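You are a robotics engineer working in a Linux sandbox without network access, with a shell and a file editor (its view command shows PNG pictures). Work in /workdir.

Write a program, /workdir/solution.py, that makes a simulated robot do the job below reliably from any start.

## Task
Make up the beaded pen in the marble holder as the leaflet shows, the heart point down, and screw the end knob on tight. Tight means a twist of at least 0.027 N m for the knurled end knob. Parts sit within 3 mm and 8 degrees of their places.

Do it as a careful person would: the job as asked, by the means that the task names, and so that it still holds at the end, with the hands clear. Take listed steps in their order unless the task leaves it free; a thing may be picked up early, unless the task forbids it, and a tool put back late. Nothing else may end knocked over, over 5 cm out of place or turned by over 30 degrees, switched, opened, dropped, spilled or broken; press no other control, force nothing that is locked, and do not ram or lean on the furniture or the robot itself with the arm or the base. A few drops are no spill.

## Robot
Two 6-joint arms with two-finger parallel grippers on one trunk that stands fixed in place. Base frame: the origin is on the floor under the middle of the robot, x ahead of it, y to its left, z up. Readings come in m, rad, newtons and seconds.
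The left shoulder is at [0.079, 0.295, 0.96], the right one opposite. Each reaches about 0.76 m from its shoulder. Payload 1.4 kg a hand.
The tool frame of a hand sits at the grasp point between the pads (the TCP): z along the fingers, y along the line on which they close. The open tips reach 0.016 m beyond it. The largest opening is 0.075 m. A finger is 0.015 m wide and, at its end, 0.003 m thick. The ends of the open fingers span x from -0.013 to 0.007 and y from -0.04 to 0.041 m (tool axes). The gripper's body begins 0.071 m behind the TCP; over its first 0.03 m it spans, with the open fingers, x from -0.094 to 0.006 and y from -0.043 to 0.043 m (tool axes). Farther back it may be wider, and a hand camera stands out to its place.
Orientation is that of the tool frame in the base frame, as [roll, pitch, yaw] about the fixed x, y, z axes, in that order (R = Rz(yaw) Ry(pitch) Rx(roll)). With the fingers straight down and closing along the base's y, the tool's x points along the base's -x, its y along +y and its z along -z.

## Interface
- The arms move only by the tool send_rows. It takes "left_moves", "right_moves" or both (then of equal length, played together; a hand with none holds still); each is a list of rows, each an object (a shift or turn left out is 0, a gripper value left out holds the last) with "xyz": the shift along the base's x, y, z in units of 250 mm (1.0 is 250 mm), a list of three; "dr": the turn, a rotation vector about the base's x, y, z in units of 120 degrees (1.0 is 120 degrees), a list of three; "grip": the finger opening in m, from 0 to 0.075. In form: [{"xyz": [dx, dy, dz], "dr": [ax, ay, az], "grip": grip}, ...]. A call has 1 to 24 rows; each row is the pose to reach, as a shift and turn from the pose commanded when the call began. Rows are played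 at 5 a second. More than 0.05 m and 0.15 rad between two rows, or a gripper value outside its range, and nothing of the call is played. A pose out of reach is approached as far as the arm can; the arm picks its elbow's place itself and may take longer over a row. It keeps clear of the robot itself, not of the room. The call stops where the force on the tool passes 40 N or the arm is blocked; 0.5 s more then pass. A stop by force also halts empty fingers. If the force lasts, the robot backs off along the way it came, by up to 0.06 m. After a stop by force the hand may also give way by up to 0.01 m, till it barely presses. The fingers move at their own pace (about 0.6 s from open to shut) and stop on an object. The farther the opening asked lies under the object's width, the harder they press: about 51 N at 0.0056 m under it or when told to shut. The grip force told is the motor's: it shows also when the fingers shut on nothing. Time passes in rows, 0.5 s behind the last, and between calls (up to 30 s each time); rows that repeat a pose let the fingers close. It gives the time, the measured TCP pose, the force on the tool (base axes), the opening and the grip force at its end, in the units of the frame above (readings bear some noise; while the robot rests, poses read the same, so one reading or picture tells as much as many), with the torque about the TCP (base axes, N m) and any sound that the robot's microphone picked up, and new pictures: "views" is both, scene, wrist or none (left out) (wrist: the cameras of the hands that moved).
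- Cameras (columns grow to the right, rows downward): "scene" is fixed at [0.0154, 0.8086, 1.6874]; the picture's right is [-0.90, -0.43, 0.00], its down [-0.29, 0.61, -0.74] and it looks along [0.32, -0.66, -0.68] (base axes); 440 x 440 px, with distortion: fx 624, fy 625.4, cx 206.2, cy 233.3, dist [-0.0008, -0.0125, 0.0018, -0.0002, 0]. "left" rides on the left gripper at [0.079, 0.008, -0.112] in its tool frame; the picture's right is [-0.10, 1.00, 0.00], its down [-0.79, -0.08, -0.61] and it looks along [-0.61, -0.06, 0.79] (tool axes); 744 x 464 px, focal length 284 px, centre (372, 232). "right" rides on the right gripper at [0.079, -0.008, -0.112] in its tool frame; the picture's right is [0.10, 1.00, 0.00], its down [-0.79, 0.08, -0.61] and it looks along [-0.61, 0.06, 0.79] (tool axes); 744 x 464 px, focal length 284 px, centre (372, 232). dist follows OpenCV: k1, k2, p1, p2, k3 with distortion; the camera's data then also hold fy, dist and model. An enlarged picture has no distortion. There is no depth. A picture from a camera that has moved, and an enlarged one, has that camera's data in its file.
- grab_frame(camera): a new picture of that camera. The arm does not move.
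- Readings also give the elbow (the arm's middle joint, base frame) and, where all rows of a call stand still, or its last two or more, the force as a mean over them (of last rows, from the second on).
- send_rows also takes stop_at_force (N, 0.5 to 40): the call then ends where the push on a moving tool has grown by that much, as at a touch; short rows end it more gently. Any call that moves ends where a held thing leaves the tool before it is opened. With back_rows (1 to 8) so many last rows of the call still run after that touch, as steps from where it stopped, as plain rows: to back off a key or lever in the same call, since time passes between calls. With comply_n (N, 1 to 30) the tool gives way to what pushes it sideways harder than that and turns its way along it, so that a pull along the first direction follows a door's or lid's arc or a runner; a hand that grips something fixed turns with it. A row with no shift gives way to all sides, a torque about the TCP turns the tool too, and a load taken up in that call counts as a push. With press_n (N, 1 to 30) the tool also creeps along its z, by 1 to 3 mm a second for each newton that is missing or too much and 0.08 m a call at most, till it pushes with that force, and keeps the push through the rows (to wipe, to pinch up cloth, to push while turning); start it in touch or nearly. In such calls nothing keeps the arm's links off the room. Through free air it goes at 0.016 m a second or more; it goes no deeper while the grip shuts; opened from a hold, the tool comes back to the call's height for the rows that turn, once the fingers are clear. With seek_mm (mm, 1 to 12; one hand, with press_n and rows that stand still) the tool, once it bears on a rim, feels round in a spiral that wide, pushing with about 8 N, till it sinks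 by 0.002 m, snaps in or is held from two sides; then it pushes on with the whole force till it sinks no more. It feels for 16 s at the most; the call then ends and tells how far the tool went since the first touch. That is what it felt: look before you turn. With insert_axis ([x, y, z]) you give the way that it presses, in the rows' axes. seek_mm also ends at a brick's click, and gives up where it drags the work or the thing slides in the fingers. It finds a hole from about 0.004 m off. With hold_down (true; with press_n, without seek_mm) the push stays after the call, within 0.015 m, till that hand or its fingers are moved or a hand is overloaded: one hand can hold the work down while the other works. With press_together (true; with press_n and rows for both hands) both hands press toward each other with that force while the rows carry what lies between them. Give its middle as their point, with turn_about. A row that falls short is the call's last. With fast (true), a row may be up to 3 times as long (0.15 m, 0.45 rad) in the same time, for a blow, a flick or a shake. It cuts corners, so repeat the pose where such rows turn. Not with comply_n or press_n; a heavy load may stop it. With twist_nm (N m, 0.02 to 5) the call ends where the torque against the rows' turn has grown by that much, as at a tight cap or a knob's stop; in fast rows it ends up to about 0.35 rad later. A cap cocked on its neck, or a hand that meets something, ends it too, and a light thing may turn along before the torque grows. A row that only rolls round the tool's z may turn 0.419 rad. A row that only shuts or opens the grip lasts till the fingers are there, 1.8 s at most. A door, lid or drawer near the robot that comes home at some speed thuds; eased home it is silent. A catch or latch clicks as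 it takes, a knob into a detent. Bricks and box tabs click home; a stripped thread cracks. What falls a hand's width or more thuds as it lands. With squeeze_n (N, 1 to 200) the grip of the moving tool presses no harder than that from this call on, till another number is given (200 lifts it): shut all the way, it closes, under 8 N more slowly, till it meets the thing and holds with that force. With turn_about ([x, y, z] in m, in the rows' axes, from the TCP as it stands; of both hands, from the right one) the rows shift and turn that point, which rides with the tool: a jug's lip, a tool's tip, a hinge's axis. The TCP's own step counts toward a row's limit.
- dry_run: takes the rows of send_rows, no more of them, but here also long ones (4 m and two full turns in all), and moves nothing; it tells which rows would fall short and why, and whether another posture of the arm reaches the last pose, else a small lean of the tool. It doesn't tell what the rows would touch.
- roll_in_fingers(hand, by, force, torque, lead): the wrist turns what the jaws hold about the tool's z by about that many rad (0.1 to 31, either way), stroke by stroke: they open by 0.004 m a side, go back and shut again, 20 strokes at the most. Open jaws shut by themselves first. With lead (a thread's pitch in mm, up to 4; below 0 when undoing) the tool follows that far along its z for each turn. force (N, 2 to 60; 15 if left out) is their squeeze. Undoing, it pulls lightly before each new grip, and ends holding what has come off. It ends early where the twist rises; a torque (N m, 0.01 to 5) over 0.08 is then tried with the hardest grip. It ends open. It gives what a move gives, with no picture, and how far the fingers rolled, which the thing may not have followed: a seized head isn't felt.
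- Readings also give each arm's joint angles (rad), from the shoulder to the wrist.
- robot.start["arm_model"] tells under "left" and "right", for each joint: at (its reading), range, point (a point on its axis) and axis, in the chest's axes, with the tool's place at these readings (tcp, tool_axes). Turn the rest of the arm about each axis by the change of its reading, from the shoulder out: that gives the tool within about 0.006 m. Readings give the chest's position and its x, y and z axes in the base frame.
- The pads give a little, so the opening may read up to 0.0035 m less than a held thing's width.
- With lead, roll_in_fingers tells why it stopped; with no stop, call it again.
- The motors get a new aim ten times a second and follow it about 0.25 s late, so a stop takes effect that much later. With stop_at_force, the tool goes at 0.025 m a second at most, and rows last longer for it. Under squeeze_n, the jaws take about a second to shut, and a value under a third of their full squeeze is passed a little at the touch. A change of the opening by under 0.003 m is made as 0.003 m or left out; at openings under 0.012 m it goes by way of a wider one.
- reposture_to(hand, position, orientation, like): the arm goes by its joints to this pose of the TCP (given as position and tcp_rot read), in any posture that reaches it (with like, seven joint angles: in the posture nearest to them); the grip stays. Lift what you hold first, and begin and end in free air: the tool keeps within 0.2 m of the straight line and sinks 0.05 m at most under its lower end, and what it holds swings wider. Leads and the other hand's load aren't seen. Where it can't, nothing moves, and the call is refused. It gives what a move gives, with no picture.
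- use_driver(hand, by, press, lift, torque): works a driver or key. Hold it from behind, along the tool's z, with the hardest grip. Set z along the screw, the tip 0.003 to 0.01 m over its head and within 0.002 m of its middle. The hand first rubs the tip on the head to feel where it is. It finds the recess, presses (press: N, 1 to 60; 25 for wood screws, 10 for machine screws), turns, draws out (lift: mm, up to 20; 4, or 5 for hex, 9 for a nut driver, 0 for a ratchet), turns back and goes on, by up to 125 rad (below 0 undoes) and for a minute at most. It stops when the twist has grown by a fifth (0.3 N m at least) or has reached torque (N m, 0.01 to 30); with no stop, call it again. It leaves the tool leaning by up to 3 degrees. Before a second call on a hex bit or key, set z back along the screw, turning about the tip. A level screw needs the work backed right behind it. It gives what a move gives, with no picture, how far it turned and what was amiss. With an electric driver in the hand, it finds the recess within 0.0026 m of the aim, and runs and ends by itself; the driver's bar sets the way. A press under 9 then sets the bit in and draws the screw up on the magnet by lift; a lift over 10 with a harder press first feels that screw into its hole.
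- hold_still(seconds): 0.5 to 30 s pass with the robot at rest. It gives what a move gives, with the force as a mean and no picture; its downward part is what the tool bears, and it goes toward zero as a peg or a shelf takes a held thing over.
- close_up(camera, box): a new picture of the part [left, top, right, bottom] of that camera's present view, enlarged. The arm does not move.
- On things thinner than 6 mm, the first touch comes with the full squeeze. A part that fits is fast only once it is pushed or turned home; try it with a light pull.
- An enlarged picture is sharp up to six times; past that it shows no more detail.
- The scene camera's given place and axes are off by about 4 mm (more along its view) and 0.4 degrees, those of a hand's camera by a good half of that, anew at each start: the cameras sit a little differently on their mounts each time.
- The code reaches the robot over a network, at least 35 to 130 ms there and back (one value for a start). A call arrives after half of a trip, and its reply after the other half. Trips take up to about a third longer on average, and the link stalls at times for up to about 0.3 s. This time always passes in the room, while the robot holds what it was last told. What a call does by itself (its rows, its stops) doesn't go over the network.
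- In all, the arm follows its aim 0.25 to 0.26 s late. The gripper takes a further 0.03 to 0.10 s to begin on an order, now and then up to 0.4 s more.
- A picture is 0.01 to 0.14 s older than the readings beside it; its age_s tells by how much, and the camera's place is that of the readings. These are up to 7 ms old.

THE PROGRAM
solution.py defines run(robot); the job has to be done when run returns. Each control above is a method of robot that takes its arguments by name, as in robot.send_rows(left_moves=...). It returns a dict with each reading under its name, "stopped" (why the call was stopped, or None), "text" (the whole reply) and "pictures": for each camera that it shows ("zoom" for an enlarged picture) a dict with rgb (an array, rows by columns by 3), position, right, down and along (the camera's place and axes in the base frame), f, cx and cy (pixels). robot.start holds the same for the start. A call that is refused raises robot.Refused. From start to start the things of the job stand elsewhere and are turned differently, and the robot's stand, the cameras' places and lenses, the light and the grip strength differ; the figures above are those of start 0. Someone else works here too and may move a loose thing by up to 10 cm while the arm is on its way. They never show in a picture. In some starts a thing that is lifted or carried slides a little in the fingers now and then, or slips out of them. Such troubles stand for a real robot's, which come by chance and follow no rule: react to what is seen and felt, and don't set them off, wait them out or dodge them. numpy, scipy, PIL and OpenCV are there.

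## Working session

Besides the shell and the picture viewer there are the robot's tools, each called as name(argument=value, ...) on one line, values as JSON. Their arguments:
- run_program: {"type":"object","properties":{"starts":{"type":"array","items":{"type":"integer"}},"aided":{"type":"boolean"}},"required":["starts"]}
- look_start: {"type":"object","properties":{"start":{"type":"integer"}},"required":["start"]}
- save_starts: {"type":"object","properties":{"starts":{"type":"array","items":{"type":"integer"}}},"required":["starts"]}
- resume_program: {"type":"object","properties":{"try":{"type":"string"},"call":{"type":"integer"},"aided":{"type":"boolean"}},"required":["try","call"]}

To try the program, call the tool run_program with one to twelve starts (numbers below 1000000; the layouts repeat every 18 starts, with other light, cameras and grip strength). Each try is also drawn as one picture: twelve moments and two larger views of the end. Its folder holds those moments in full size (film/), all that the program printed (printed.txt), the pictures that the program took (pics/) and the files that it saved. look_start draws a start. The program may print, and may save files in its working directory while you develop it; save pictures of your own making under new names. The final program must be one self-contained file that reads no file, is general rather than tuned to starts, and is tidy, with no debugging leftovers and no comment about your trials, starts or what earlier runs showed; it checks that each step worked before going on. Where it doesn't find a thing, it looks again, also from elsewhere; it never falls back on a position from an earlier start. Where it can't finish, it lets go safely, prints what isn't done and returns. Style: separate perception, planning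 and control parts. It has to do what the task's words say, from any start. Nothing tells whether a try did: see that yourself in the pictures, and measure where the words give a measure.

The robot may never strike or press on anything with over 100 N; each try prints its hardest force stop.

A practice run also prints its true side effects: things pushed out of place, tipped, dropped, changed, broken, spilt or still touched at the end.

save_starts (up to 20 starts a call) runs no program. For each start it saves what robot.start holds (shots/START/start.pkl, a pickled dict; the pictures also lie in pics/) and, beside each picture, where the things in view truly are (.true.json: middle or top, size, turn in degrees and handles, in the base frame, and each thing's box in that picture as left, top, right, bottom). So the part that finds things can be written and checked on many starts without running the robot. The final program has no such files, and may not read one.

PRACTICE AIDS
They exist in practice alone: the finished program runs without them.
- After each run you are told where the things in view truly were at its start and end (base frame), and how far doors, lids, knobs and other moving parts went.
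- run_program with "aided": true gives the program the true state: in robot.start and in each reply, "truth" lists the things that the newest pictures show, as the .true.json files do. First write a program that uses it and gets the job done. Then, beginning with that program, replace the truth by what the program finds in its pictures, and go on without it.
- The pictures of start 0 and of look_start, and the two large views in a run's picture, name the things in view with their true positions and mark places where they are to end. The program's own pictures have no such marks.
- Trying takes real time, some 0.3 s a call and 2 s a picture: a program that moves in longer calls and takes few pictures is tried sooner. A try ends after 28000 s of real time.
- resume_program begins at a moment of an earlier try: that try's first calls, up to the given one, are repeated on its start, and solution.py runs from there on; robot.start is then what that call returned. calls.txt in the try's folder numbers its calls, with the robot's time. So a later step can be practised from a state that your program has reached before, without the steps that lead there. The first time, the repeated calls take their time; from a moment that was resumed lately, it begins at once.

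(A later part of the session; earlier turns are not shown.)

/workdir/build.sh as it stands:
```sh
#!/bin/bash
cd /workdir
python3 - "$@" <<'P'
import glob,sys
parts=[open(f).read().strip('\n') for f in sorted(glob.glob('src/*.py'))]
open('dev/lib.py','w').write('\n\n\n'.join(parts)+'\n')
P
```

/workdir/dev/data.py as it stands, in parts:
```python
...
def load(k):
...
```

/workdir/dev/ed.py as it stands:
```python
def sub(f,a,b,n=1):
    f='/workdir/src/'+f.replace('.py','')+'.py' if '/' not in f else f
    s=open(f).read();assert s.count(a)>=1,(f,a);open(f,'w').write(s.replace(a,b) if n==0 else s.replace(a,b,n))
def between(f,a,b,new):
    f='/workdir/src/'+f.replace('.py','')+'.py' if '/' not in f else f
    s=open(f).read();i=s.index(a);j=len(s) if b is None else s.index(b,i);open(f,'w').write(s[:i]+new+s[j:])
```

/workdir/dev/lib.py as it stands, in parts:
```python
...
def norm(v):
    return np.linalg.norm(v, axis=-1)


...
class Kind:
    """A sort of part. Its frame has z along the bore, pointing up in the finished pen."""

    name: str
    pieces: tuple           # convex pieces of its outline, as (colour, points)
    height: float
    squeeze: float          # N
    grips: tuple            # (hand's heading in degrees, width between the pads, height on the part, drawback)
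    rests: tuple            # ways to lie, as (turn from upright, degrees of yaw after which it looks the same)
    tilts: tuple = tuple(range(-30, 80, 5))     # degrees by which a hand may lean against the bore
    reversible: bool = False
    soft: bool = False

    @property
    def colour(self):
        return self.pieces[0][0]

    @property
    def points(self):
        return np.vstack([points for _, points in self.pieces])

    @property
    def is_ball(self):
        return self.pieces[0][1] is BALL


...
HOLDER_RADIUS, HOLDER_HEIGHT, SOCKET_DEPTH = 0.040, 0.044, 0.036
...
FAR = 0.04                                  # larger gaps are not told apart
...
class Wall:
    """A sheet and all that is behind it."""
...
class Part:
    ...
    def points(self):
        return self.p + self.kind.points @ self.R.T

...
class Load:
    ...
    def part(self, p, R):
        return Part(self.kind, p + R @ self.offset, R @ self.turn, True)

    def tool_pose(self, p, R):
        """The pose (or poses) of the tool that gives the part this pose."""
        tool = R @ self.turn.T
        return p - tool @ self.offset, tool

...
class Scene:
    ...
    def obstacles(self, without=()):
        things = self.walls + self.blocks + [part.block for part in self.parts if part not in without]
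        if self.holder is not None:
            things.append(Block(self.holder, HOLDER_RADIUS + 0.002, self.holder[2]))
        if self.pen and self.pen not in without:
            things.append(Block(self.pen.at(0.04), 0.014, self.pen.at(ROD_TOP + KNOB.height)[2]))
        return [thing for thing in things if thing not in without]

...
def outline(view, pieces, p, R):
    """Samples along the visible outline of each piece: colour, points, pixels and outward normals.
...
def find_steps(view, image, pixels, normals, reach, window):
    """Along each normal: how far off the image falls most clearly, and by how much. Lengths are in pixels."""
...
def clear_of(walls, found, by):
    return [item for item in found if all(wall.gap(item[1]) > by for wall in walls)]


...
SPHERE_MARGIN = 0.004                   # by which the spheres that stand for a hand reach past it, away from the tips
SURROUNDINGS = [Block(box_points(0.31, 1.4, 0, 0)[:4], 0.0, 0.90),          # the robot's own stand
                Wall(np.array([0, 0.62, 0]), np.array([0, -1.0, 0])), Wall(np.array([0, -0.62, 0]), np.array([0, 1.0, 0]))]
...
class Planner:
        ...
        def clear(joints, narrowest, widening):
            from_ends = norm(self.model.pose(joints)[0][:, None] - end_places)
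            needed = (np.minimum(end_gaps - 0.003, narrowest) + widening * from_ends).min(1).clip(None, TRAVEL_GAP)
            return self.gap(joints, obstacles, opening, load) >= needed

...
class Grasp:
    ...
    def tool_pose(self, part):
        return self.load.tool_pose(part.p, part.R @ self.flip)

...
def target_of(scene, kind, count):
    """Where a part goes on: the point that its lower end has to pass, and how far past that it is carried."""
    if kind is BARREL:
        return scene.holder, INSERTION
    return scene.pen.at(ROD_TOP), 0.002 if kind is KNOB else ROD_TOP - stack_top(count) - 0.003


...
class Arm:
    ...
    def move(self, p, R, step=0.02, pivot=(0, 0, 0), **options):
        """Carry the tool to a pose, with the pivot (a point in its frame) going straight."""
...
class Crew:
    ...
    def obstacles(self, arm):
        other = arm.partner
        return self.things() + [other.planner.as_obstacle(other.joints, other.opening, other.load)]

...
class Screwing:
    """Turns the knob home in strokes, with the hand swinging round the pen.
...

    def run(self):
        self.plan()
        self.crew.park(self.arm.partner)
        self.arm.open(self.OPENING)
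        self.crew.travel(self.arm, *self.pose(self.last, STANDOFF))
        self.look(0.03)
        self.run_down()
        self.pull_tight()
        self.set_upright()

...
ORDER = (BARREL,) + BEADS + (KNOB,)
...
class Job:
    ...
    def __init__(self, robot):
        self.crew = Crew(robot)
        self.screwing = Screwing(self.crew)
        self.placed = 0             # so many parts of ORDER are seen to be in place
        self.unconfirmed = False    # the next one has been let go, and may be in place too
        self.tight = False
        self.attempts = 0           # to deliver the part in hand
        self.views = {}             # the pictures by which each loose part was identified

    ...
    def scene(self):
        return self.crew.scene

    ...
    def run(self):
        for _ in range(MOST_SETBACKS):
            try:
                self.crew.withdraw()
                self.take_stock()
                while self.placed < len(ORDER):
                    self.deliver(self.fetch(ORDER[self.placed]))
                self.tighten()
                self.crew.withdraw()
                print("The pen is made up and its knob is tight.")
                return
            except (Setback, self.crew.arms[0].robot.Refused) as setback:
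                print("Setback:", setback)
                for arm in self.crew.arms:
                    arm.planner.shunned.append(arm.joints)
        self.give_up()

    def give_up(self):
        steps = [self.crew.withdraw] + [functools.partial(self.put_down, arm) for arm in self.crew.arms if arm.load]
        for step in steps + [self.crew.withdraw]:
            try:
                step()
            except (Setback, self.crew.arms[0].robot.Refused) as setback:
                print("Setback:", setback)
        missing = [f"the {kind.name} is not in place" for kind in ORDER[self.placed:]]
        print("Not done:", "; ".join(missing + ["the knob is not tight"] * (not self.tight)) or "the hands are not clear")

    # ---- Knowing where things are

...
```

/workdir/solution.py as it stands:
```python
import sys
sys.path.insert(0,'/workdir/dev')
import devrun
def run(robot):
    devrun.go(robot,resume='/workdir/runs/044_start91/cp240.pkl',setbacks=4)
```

```bash
cd /workdir; cat src/20_calib.py src/30_fit.py
```

```text
# =============================================================================
# Perception: cameras and self-calibration
# =============================================================================


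class ArmModel:
    """Where an arm and its camera truly are, given the joint readings."""

    MASSES = np.array([0.0, 0.0, 1.1, 0.95, 0.4, 0.7])          # kg, lumped at the joints
    SOFTNESS = np.array([0.0, 0.5, 0.0, 7.5, 6.5, 0.0]) * 1e-3  # rad per N m behind the motors

    def __init__(self, start, side):
        self.side = side
        self.chain = Chain(start, side)
        picture = start["pictures"][side]
        axes = rot(rotvec(np.array([picture["right"], picture["down"], picture["along"]]).T))
        self.mount_place = self.chain.tool.T @ (picture["position"] - self.chain.tcp)
        self.mount_axes = self.chain.tool.T @ axes
        self.lens = (picture["f"], np.array([picture["cx"], picture["cy"]]))
        self.picture_size = np.array(picture["rgb"].shape[1::-1])
        self.offsets = np.zeros(6)
        self.shift = np.zeros(3)
        self.white = np.zeros(2)        # the chroma of grey in this camera

    def errors(self, joints):
        """How far the joints stand from their readings: fixed offsets, and sag under the arm's weight."""
        _, R, points, axes = self.chain.forward(joints)
        centres = points.copy()
        centres[..., 5, :] += 0.04 * R[..., 2]
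        levers = np.triu(np.tile(self.MASSES, (6, 1)))
        moments = levers @ centres - levers.sum(1)[:, None] * points
        return self.offsets + self.SOFTNESS * np.sum(axes * np.cross(moments, -9.8 * UP), -1)

    def forward(self, joints):
        p, R, points, axes = self.chain.forward(joints + self.errors(joints))
        return p + self.shift, R, points + self.shift, axes

    def pose(self, joints):
        return self.forward(joints)[:2]

    def joints_for(self, p, R, seed=None):
        """Readings at which the tool truly has this pose, and whether they can be reached."""
        q, reached = self.chain.inverse(p - self.shift, R, None if seed is None else seed + self.offsets)
        q = q - self.errors(q - self.offsets)
        limits = self.chain.limits
        return q, reached & np.all((q > limits[:, 0] + 0.03) & (q < limits[:, 1] - 0.03), -1)

    def camera(self, p, R):
        return p + R @ self.mount_place, R @ self.mount_axes


class View:
    """A picture of a hand camera. Pixel centres lie at half-integer coordinates."""

    loads = ()      # the parts that the hands held

    def __init__(self, model, joints, opening, picture=None, other_hand=None):
        self.model, self.joints, self.opening, self.other_hand = model, np.array(joints), opening, other_hand
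        if picture is None:
            self.rgb, (self.f, self.centre), self.size = None, model.lens, model.picture_size
        else:
            self.rgb, self.f = picture["rgb"], picture["f"]
            self.centre = np.array([picture["cx"], picture["cy"]])
            self.size = np.array(self.rgb.shape[1::-1])
        self.update()

    def update(self):
        self.tcp, self.tool = self.model.pose(self.joints)
        self.place, self.axes = self.model.camera(self.tcp, self.tool)
        self.hands = [(self.tcp, self.tool, self.opening)] + ([self.other_hand] if self.other_hand else [])
        self.cache = {}

    def displaced(self, by):
        """The same picture, taken to be from a place that far off."""
        view = copy.copy(self)
        view.place = self.place + by
        return view

    def depth(self, points):
        return (np.asarray(points) - self.place) @ self.axes[:, 2]

    def project(self, points):
        local = (np.asarray(points) - self.place) @ self.axes
        return local[..., :2] / np.maximum(local[..., 2:], 1e-3) * self.f + self.centre

    def ray(self, pixels):
        flat = (np.asarray(pixels) - self.centre) / self.f
        return unit(np.concatenate([flat, np.ones_like(flat[..., :1])], -1) @ self.axes.T)

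    def at_height(self, pixels, z):
        rays = self.ray(pixels)
        return self.place + rays * (z - self.place[2]) / np.minimum(rays[..., 2:], -1e-3)

    def inside(self, pixels, margin=0):
        return np.all((pixels >= margin) & (pixels < self.size - margin), -1)

    def sample(self, image, pixels):
        """Interpolated values of an image at an array (rows by columns) of pixel coordinates."""
        grid = (np.asarray(pixels) - 0.5).astype(np.float32)
        return cv2.remap(image, grid, None, cv2.INTER_LINEAR, borderMode=cv2.BORDER_REPLICATE)


def match_features(views):
    """Pixel pairs that show the same point, as (first view, second view, pixels, pixels)."""
    sift = cv2.SIFT_create(nfeatures=1200, contrastThreshold=0.02)
    found = []
    for view in views:
        points, descriptors = sift.detectAndCompute(cv2.cvtColor(view.rgb, cv2.COLOR_RGB2GRAY), None)
        found.append((np.array([k.pt for k in points]) + 0.25, descriptors))
    matches = []
    for i, j in itertools.combinations(range(len(views)), 2):
        if min(len(found[i][0]), len(found[j][0])) < 12:
            continue
        ours, theirs = found[i][1], found[j][1]
        distances = np.sum(ours ** 2, 1)[:, None] + np.sum(theirs ** 2, 1) - 2 * ours @ theirs.T
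        best_two = np.partition(distances, 1, axis=1)[:, :2]
        first, second = found[i][0], found[j][0][distances.argmin(1)]
        moved = norm(first - second) > 6                # the gripper stands still in its own camera
        keep = moved & (best_two[:, 0] < 0.5 * best_two[:, 1])
        if keep.sum() < 15:
            continue
        first, second = first[keep], second[keep]
        _, inliers = cv2.findFundamentalMat(first, second, cv2.FM_RANSAC, 1.5, 0.99, 300)
        if inliers is not None and inliers.sum() >= 14:
            keep = inliers.ravel() > 0
            matches.append((i, j, first[keep], second[keep]))
    return matches


def view_twists(view):
    """World twists (shift, turn) of a camera for a change of each joint, of its mount and of the arm's place."""
    _, R, points, axes = view.model.forward(view.joints)
    joints = np.hstack([np.cross(points, axes), axes])
    shifts = np.hstack([view.axes.T, np.zeros((3, 3))])
    turns = np.hstack([np.cross(view.tcp, R.T), R.T])
    return np.vstack([joints, shifts, turns, np.eye(3, 6)]).T


def ray_miss(place_a, rays_a, place_b, rays_b):
    """The angle by which paired rays of two cameras fail to meet."""
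    base = place_b - place_a
    across_a, across_b = np.cross(base, rays_a), np.cross(base, rays_b)
    return np.sum(across_a * rays_b, -1) / np.sqrt(np.sum(across_a ** 2 + across_b ** 2, -1) + 1e-6)


def calibrate(models, views, matches):
    """Fit each arm's joint offsets, place and camera mount so that matched rays meet.

    The fingers stay where they show in their own camera. Each view also gets a small joint error of its own.
    Returns the median miss in pixels.
    """
    arm_spread = np.r_[0.003, 0.02, 0.02, [0.07] * 3, 0.0003, 0.0003, 0.003, [0.004] * 3, 0.02, 0.005, 0.005]
    spread = np.r_[np.tile(arm_spread, len(models)), np.full(6 * len(views), 0.0009)]
    per_arm = len(arm_spread)
    own = per_arm * len(models)
    columns = [np.r_[per_arm * models.index(v.model) + np.arange(per_arm), own + 6 * i + np.arange(6)]
               for i, v in enumerate(views)]
    mounts = [(m.mount_place, m.mount_axes) for m in models]
    readings = [v.joints for v in views]
    nudge = 1e-6
    shifts, turns = nudge * np.eye(7, 3, -1), rot(nudge * np.eye(7, 3, -4))
    x = np.zeros(len(spread))
    for view in views:
        view.update()
    for scale in (30, 20, 12, 8, 5, 3, 2, 1.5, 1, 0.7, 0.5, 0.5, 0.4, 0.4, 0.4, 0.4):
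        twists = [np.hstack([t, t[:, :6]]) for t in map(view_twists, views)]
        normal, gradient, misses = np.diag(spread ** -2.0), x / spread ** 2, []
        for i, j, first, second in matches:
            a, b = views[i], views[j]
            nudged = a.f * ray_miss((turns @ a.place + shifts)[:, None], a.ray(first) @ turns.transpose(0, 2, 1),
                                    b.place, b.ray(second))
            miss, slope = nudged[0], (nudged[1:] - nudged[0]) / nudge
            weight = 1 / (1 + (miss / scale) ** 2) / max(scale, 1.0) ** 2
            relative = np.zeros((6, len(x)))
            relative[:, columns[i]] += twists[i]
            relative[:, columns[j]] -= twists[j]
            normal += relative.T @ ((slope * weight) @ slope.T) @ relative
            gradient += relative.T @ (slope @ (miss * weight))
            misses.append(np.abs(miss))
        x -= np.linalg.solve(normal, gradient)
        for k, (model, (place, axes)) in enumerate(zip(models, mounts)):
            model.offsets, shift, turn, model.shift = np.split(x[per_arm * k:per_arm * (k + 1)].copy(), [6, 9, 12])
            model.mount_place, model.mount_axes = rot(turn) @ (place + axes @ shift), rot(turn) @ axes
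        for i, view in enumerate(views):
            view.joints = readings[i] + x[own + 6 * i:own + 6 * i + 6]
            view.update()
    return float(np.median(np.concatenate(misses)))


def triangulate_features(views, matches):
    """The places of those matched features whose rays meet at a useful angle."""
    cloud = [np.zeros((0, 3))]
    for i, j, first, second in matches:
        a, b = views[i], views[j]
        d1, d2, base = a.ray(first), b.ray(second), b.place - a.place
        across = np.cross(d1, d2)
        sine = np.maximum(norm(across), 1e-6)
        along = np.sum(np.cross(base, d2) * across, 1) / sine ** 2
        good = (sine > 0.15) & (np.abs(across @ base) / sine < 0.001) & (along > 0.1)
        cloud.append(a.place + d1[good] * along[good, None])
    return np.vstack(cloud)
# =============================================================================
# Perception: fitting a part's outline
# =============================================================================

CHROMAS = {"purple": (0.20, -0.38), "green": (-0.36, 0.22), "red": (1.0, -0.22), "pink": (0.45, -0.15),
           "wood": (0.25, 0.40)}


def chroma(rgb):
    """Log ratios red to green and green to blue, which shading leaves alone."""
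    logs = np.log(np.asarray(rgb, np.float32) + 10)
    return logs[..., :2] - logs[..., 1:]


def likeness(view, colour):
    """For each pixel, from 0 to 1, how much it has the colour."""
    if colour == "dark" and colour not in view.cache:
        view.cache[colour] = np.clip(np.log(160 / (view.rgb.max(2).astype(np.float32) + 1)), 0, 1.2)
    if colour not in view.cache:
        warm, yellow = np.moveaxis(chroma(view.rgb) - view.model.white, -1, 0)
        if colour == "gold":
            value = (yellow - 0.33 - 1.5 * np.maximum(np.abs(warm - 0.22) - 0.15, 0)) / 0.35
        else:
            x, y = np.array(CHROMAS[colour]) / np.sum(np.square(CHROMAS[colour]))
            along, across = x * warm + y * yellow, np.abs(x * yellow - y * warm)
            value = (along - 1.2 * np.maximum(across - 0.15, 0) - 0.2) / 0.5
            if colour == "pink":
                value = np.minimum(value, (2.0 - along) / 0.4)
        value = np.clip(value, 0, 1).astype(np.float32)
        view.cache[colour] = with_glints(view, value) if colour == "gold" else value
    return view.cache[colour]


def with_glints(view, metal):
    """The likeness of a metal, with the narrow white glints on it filled in."""
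    def disc(angle):
        return cv2.getStructuringElement(cv2.MORPH_ELLIPSE, (int(angle * view.f) | 1,) * 2)

    glints = cv2.morphologyEx((view.rgb[..., :2].min(2) > 235).astype(np.uint8), cv2.MORPH_TOPHAT, disc(0.016))
    beside = cv2.dilate((metal > 0.6).astype(np.uint8), disc(0.026))
    return cv2.morphologyEx(np.maximum(metal, glints & beside), cv2.MORPH_CLOSE, disc(0.006))


def hidden(view, points, solids):
    """Whether one of the convex solids, given by their face planes, lies between the camera and each point."""
    covered = np.zeros(len(points), bool)
    for planes in solids:
        start = planes[:, :3] @ view.place + planes[:, 3]
        rate = (points - view.place) @ planes[:, :3].T
        crossing = -start / np.where(np.abs(rate) < 1e-9, 1e-9, rate)
        enters = np.where(rate < 0, crossing, 0).max(1)
        leaves = np.where(rate >= 0, crossing, 1).min(1)
        covered |= np.maximum(enters, 0) < np.minimum(leaves, 1)
    return covered


def hand_solids(view):
    """Face planes of the hands as they stood when the picture was taken."""
    if "hands" not in view.cache:
        view.cache["hands"] = [ConvexHull(p + piece @ R.T).equations - [0, 0, 0, 0.0004]
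                               for p, R, opening in view.hands for piece in hand_pieces(opening)]
    return view.cache["hands"]


def outline(view, pieces, p, R):
    """Samples along the visible outline of each piece: colour, points, pixels and outward normals.

    A piece without a colour only hides others.
    """
    placed = [p + points @ R.T for _, points in pieces]
    distances = [norm(points.mean(0) - view.place) for points in placed]
    rims = []
    for points in placed:
        pixels = view.project(points)
        order = cv2.convexHull(pixels.astype(np.float32), returnPoints=False).ravel()
        sides = np.roll(pixels[order], -1, 0) - pixels[order]
        rims.append((points[order], pixels[order], sides, unit(sides[:, ::-1] * [1, -1])))
    samples = []
    for k, ((colour, _), (corners, pixels, sides, normals)) in enumerate(zip(pieces, rims)):
        if colour is None:
            continue
        ends = np.r_[0, np.cumsum(norm(sides))]
        count = int(np.clip(ends[-1] / 4, 24, 500))
        at = (np.arange(count) + 0.5) / count * ends[-1]
        side = np.clip(np.searchsorted(ends, at) - 1, 0, len(sides) - 1)
        share = ((at - ends[side]) / np.maximum(np.diff(ends)[side], 1e-9))[:, None]
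        points = corners[side] + share * (np.roll(corners, -1, 0) - corners)[side]
        seen = view.project(points)
        keep = view.inside(seen, 3) & (view.depth(points) > 0.03)
        for other, (_, other_pixels, _, other_normals) in enumerate(rims):
            if other != k and (pieces[other][0] == colour or distances[other] < distances[k]):
                keep &= (seen @ other_normals.T - np.sum(other_pixels * other_normals, 1)).max(1) > 1.0
        if colour != "dark":
            keep[keep] = ~hidden(view, points[keep], hand_solids(view))
        if keep.any():
            samples.append((colour, points[keep], seen[keep], normals[side][keep]))
    return samples


def bulk_in_sight(view, part):
    """How well the visible outline of a held part fixes it sideways, even if it sits a little deeper in the fingers."""
    deeper = part.p - 0.002 * view.other_hand[1][:, 2]
    sideways = unit(view.project(deeper + 0.001 * np.cross(view.place - deeper, UP)) - view.project(deeper))
    facing = np.concatenate([[0.0]] + [normals @ sideways for *_, normals in outline(view, part.kind.pieces, deeper, part.R)])
    return np.sum(facing ** 2) ** 0.5 + 0.5 * min(np.sum(facing.clip(0) ** 2), np.sum(facing.clip(None, 0) ** 2)) ** 0.5 \
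        + 0.1 * min(len(facing), 24)


def find_steps(view, image, pixels, normals, reach, window):
    """Along each normal: how far off the image falls most clearly, and by how much. Lengths are in pixels."""
    step = max(0.5, min(reach, window) / 6)
    half, span = int(np.ceil(reach / step)), max(2, int(round(window / step)))
    offsets = (np.arange(-half - span, half + span) + 0.5) * step
    values = view.sample(image, pixels[:, None] + offsets[:, None] * normals[:, None])
    sums = np.hstack([np.zeros((len(values), 1)), np.cumsum(values, 1)])
    falls = (2 * sums[:, span:-span] - sums[:, :-2 * span] - sums[:, 2 * span:]) / span
    places = np.arange(-half, half + 1) * step
    best = np.clip(np.argmax(falls * (1 - 0.4 * (places / places[-1]) ** 2), 1), 1, 2 * half - 1)
    before, peak, after = (falls[np.arange(len(falls)), best + k] for k in (-1, 0, 1))
    between = np.clip(0.5 * (after - before) / np.maximum(2 * peak - before - after, 1e-3), -1, 1)
    return places[best] + between * step, peak


def best_displacement(view, pieces, p, R, reach):
    """The camera's displacement, within about reach, at which the outline finds most of its colour edge."""
    scale = view.f / max(view.depth(p), 0.05)
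    steps = np.arange(-reach, reach + 1e-6, 0.0005) * scale
    shifts = np.stack(np.meshgrid(steps, steps), -1).reshape(-1, 1, 2)
    scores, count = np.zeros(len(shifts)), 0
    for colour, _, pixels, normals in outline(view, pieces, p, R):
        image = cv2.GaussianBlur(likeness(view, colour), None, 0.0003 * scale)
        every = max(1, len(pixels) // 40)
        inner, outer = (view.sample(image, shifts + (pixels + side * 0.0006 * scale * normals)[::every])
                        for side in (-1, 1))
        scores += every * np.clip(inner - 2 * outer, -0.2, 0.5).sum(1)
        count += len(pixels)
    shift = shifts[np.argmax(scores - 0.04 * count * (norm(shifts[:, 0]) / steps[-1]) ** 2), 0]
    return p - view.place - norm(p - view.place) * view.ray(view.project(p) + shift)


def spill(view, pieces, p, R):
    """The share of the outline beyond which the part's colour goes on."""
    beyond = [view.sample(likeness(view, colour),
                          (pixels + 0.0015 * view.f / view.depth(points)[:, None] * normals)[None])[0] > 0.5
              for colour, points, pixels, normals in outline(view, pieces, p, R)]
    return float(np.mean(np.concatenate(beyond))) if beyond else 0.0


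@dataclass
class Fit:
    p: np.ndarray
    R: np.ndarray
    support: float          # share of the visible outline that the pictures bear out
    supports: list          # the same for each picture
    views: list             # the pictures, displaced so that they agree


def information(axes, spread):
    """Information matrix of a vector that is known to these spreads along the given axes."""
    return axes @ np.diag(np.broadcast_to(spread, 3) ** -2.0) @ axes.T


def spread_about(axes, shift, turn):
    """Information matrix of a pose that is known to these shifts and turns along the given axes."""
    return block_diag(information(axes, shift), information(axes, turn))


def fit_outline(pieces, views, p, R, prior, reach=0.006, slack=0.001, anchor=None):
    """Move a guessed pose till the part's outline lies on its colour edges in all the pictures.

    prior is the guess's information matrix. Each camera may be out of place by about slack, and by more along its
    line of sight to the anchor. Blur and shading may make the part look a little fatter or leaner in each picture.
    """
    guess_p, guess_R, swell = p, R, 0.0002
    flaws = np.array([(*best_displacement(view, pieces, p, R, reach), 0.0) for view in views])
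    for view, spread in zip(views, np.broadcast_to(slack, len(views))):
        camera = (information(np.eye(3), spread) if anchor is None
                  else information(frame_around(anchor - view.place), [spread, spread, 0.004]))
        prior = block_diag(prior, camera, swell ** -2)
    for search in (0.002, 0.002, 0.0016, 0.0012, 0.001, 0.0008, 0.0008):
        normal, pull = prior.copy(), -prior @ np.r_[p - guess_p, rotvec(R @ guess_R.T), flaws.ravel()]
        agreeing, seen = np.zeros(len(views)), np.zeros(len(views))
        for k, view in enumerate(views):
            scale, moved = view.f / max(view.depth(p), 0.05), view.displaced(flaws[k, :3])
            for colour, points, _, normals in outline(view, pieces, p, R):
                pixels = moved.project(points) + flaws[k, 3] * scale * normals
                misses, falls = find_steps(view, likeness(view, colour), pixels, normals,
                                           max(search * scale, 2.5), max(0.0008 * scale, 1.5))
                local = (points - moved.place) @ view.axes
                along = np.column_stack([normals, -np.sum(normals * local[:, :2], 1) / local[:, 2]])
                along = along @ view.axes.T * view.f / local[:, 2:]
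                slopes = np.zeros((len(points), len(pull)))
                slopes[:, :6] = np.hstack([along, np.cross(points - p, along)])
                slopes[:, 6 + 4 * k:9 + 4 * k], slopes[:, 9 + 4 * k] = -along, scale
                tolerance = max(0.3 * search * scale, 1.0)
                weights = np.clip((falls - 0.15) / 0.4, 0, 1) / (1 + (misses / tolerance) ** 2) ** 2
                weights /= 5 * max(0.00015 * scale, 0.8) ** 2
                normal += (slopes.T * weights) @ slopes
                pull += slopes.T @ (weights * misses)
                agreeing[k] += np.sum((falls > 0.25) & (np.abs(misses) < max(0.0005 * scale, 1.3)))
                seen[k] += len(points)
        change = np.linalg.solve(normal, pull)
        p, R, flaws = p + change[:3], rot(change[3:6]) @ R, flaws + change[6:].reshape(-1, 4)
        flaws[:, 3] = np.clip(flaws[:, 3], -2 * swell, 2 * swell)
    supports = agreeing / np.maximum(seen, 12)
    support = float(np.average(supports, weights=np.minimum(seen, 30) + 1e-6))
    return Fit(p, R, support, list(supports), [view.displaced(flaw[:3]) for view, flaw in zip(views, flaws)])
```

```bash
cd /workdir; for f in src/*.py; do awk -v f=$(basename $f .py) 'length>120{print f":"FNR":"$0}' $f; done
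```

```text
30_fit:104:    facing = np.concatenate([[0.0]] + [normals @ sideways for *_, normals in outline(view, part.kind.pieces, deeper, part.R)])
30_fit:105:    return np.sum(facing ** 2) ** 0.5 + 0.5 * min(np.sum(facing.clip(0) ** 2), np.sum(facing.clip(None, 0) ** 2)) ** 0.5 \
32_survey:129:            responses.append(cv2.filter2D(layer, -1, (bar / bar.sum() - 1.5 * around / around.sum()).astype(np.float32)))
32_survey:253:    """The socket's mouth, found by the pink barrel that stands in it or else as a dark spot; and whether the pen is in."""
32_survey:270:        return [item for item in clear_of(scene.walls, found, 0.0) if norm((item[1] - scene.holder)[:2]) > HOLDER_RADIUS]
40_plan:12:                Wall(np.array([0, 0.62, 0]), np.array([0, -1.0, 0])), Wall(np.array([0, -0.62, 0]), np.array([0, 1.0, 0]))]
40_plan:102:            local.append([(*(load.offset + z * load.turn[:, 2]), radius) for z in np.arange(-reach, reach + 1e-3, 0.019)])
40_plan:106:        centres = np.stack([(1 - share) * points[..., a, :] + share * points[..., b, :] for a, b, share, _ in links], -2)
40_plan:118:        return np.min([thing.gap(centres, np.maximum(radii - trim, 0)).min(-1) for thing in obstacles], 0).clip(None, FAR)
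45_grasp:111:                    clear[tight] = planner.gap(joints[:, chosen[tight]], around, opening, trim=SPHERE_MARGIN).min(0) > 0.0005
45_grasp:129:    return load.tool_pose(target_of(scene, load.kind, count)[0] + (gap + load.kind.height / 2) * lean[:, 2], lean @ turn)
45_grasp:163:    """Tool rotations in which a load can be set down: as it lay, a round bead in any steady way, a heart on its face."""
45_grasp:196:    gap = planner.gap(joints[:, chosen], scene.obstacles() + SURROUNDINGS + [other_arm], load.width + 0.012, load).min(0)
45_grasp:282:                cost = strain[first:first + steps + 1].max() + 6 / steps + 0.5 * tilt + 0.01 * abs(first + steps / 2 - 11)
50_control:83:        """Play joint aims, one a row, and a finger opening. Tells whether the twist that was asked for ended the move."""
50_control:142:        """By how much a point of the tool would miss the target if the shoulder sank, and a wrist that would mend it."""
57_screw:48:        """Take the knob, swing to that rotation while setting the pen upright, and let go. Tells whether it resisted."""
60_job:56:        print("Not done:", "; ".join(missing + ["the knob is not tight"] * (not self.tight)) or "the hands are not clear")
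```

```bash
cd /workdir/dev; cat > e47.py <<'E'
from ed import *
between('30_fit','''    facing = np.concatenate([[0.0]]''','def find_steps(','''    samples = outline(view, part.kind.pieces, deeper, part.R)
    facing = np.concatenate([[0.0]] + [normals @ sideways for *_, normals in samples])
    return norm(facing) + 0.5 * min(norm(facing.clip(0)), norm(facing.clip(None, 0))) + 0.1 * min(len(facing), 24)


''')
sub('32_survey','''            responses.append(cv2.filter2D(layer, -1, (bar / bar.sum() - 1.5 * around / around.sum()).astype(np.float32)))
''','''            kernel = bar / bar.sum() - 1.5 * around / around.sum()
            responses.append(cv2.filter2D(layer, -1, kernel.astype(np.float32)))
''')
sub('32_survey','''"""The socket's mouth, found by the pink barrel that stands in it or else as a dark spot; and whether the pen is in."""''',
'''"""The socket's mouth, found by the pink barrel in it or else as a dark spot; and whether the pen is in."""''')
sub('32_survey','''        return [item for item in clear_of(scene.walls, found, 0.0) if norm((item[1] - scene.holder)[:2]) > HOLDER_RADIUS]
''','''        found = clear_of(scene.walls, found, 0.0)
        return [item for item in found if norm((item[1] - scene.holder)[:2]) > HOLDER_RADIUS]
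''')
sub('40_plan','''                Wall(np.array([0, 0.62, 0]), np.array([0, -1.0, 0])), Wall(np.array([0, -0.62, 0]), np.array([0, 1.0, 0]))]''',
'''                Wall(np.array([0, 0.62, 0]), np.array([0, -1.0, 0])),       # bounds of the room that the arms may use
                Wall(np.array([0, -0.62, 0]), np.array([0, 1.0, 0]))]''')
sub('40_plan','''            local.append([(*(load.offset + z * load.turn[:, 2]), radius) for z in np.arange(-reach, reach + 1e-3, 0.019)])
''','''            heights = np.arange(-reach, reach + 1e-3, 0.019)
            local.append([(*(load.offset + z * load.turn[:, 2]), radius) for z in heights])
''')
sub('40_plan','''        centres = np.stack([(1 - share) * points[..., a, :] + share * points[..., b, :] for a, b, share, _ in links], -2)
        return (np.concatenate([p[..., None, :] + local[:, :3] @ np.swapaxes(R, -1, -2), centres], -2),
''','''        centres = [(1 - share) * points[..., a, :] + share * points[..., b, :] for a, b, share, _ in links]
        return (np.concatenate([p[..., None, :] + local[:, :3] @ np.swapaxes(R, -1, -2), np.stack(centres, -2)], -2),
''')
sub('40_plan','''        return np.min([thing.gap(centres, np.maximum(radii - trim, 0)).min(-1) for thing in obstacles], 0).clip(None, FAR)
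''','''        radii = np.maximum(radii - trim, 0)
        return np.min([thing.gap(centres, radii).min(-1) for thing in obstacles], 0).clip(None, FAR)
''')
sub('45_grasp','''                    clear[tight] = planner.gap(joints[:, chosen[tight]], around, opening, trim=SPHERE_MARGIN).min(0) > 0.0005
''','''                    trimmed = planner.gap(joints[:, chosen[tight]], around, opening, trim=SPHERE_MARGIN)
                    clear[tight] = trimmed.min(0) > 0.0005
''')
sub('45_grasp','''    return load.tool_pose(target_of(scene, load.kind, count)[0] + (gap + load.kind.height / 2) * lean[:, 2], lean @ turn)
''','''    target = target_of(scene, load.kind, count)[0]
    return load.tool_pose(target + (gap + load.kind.height / 2) * lean[:, 2], lean @ turn)
''')
sub('45_grasp','''"""Tool rotations in which a load can be set down: as it lay, a round bead in any steady way, a heart on its face."""''',
'''"""Tool rotations that set a load down as it lay, a round bead in any steady way, or a heart on its face."""''')
sub('45_grasp','''    gap = planner.gap(joints[:, chosen], scene.obstacles() + SURROUNDINGS + [other_arm], load.width + 0.012, load).min(0)
''','''    around = scene.obstacles() + SURROUNDINGS + [other_arm]
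    gap = planner.gap(joints[:, chosen], around, load.width + 0.012, load).min(0)
''')
sub('45_grasp','''                cost = strain[first:first + steps + 1].max() + 6 / steps + 0.5 * tilt + 0.01 * abs(first + steps / 2 - 11)
                if cost < best[0]:
                    best = (cost, R[first:first + steps + 1], pad)
''','''                sweep, off_centre = slice(first, first + steps + 1), abs(first + steps / 2 - len(yaws) // 2)
                cost = strain[sweep].max() + 6 / steps + 0.5 * tilt + 0.01 * off_centre
                if cost < best[0]:
                    best = (cost, R[sweep], pad)
''')
sub('50_control','''"""Play joint aims, one a row, and a finger opening. Tells whether the twist that was asked for ended the move."""''',
'''"""Play joint aims, one a row, and a finger opening. Tells whether the given twist ended the move."""''')
sub('50_control','''"""By how much a point of the tool would miss the target if the shoulder sank, and a wrist that would mend it."""''',
'''"""By how much a point of the tool would miss the target if the shoulder sank, and a wrist that mends it."""''')
sub('57_screw','''"""Take the knob, swing to that rotation while setting the pen upright, and let go. Tells whether it resisted."""''',
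'''"""Take the knob, swing to that rotation while righting the pen, and let go. Tells whether it resisted."""''')
sub('60_job','''        missing = [f"the {kind.name} is not in place" for kind in ORDER[self.placed:]]
        print("Not done:", "; ".join(missing + ["the knob is not tight"] * (not self.tight)) or "the hands are not clear")
''','''        missing = [f"the {kind.name} is not in place" for kind in ORDER[self.placed:]]
        missing += ["the knob is not tight"] * (not self.tight)
        print("Not done:", "; ".join(missing) or "the hands are not clear")
''')
sub('60_job','''            except (Setback, self.crew.arms[0].robot.Refused) as setback:
                print("Setback:", setback)
                for arm''','''            except self.mishaps as setback:
                print("Setback:", setback)
                for arm''')
sub('60_job','''            except (Setback, self.crew.arms[0].robot.Refused) as setback:
''','''            except self.mishaps as setback:
''')
sub('60_job','''        self.screwing = Screwing(self.crew)
''','''        self.screwing = Screwing(self.crew)
        self.mishaps = (Setback, robot.Refused, ValueError, cv2.error)      # the last two: pictures that yield no fit
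''')
E
PYTHONPATH=. python3 e47.py && cd .. && ./build.sh && awk 'length>120' dev/lib.py; grep -n "Refused\|class \|def " dev/harness.py | head -20
```

```text
7:class Proxy:
8:    def __getattr__(s,n):
12:        def f(**k):
16:def note(r):
21:def attach(robot):
23:def checkpoint(name,state):
25:def restore(path):
27:def save(v,name):
29:def sheet(files,out='/workdir/a.png',cols=2,scale=1.0):
36:def ld(n):
42:def draw(v,pieces,p,R,shift=(0,0),im=None,like=None):
48:def up(im): return np.rot90(im,2).copy()
```

```bash
cd /workdir/dev; cat > e48.py <<'E'
from ed import *
sub('60_job','''        self.mishaps = (Setback, robot.Refused, ValueError, cv2.error)      # the last two: pictures that yield no fit
''','')
sub('60_job','''    def run(self):
''','''    @property
    def mishaps(self):
        """What a step may raise; the last two come of pictures to which nothing can be fitted."""
        return Setback, self.crew.arms[0].robot.Refused, ValueError, cv2.error

    def run(self):
''')
E
PYTHONPATH=. python3 e48.py && cd .. && ./build.sh && cp dev/lib.py solution.py && python3 -c "import solution" && cp -r src src_046 && wc solution.py
```

```text
  2699  16188 135194 solution.py
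```

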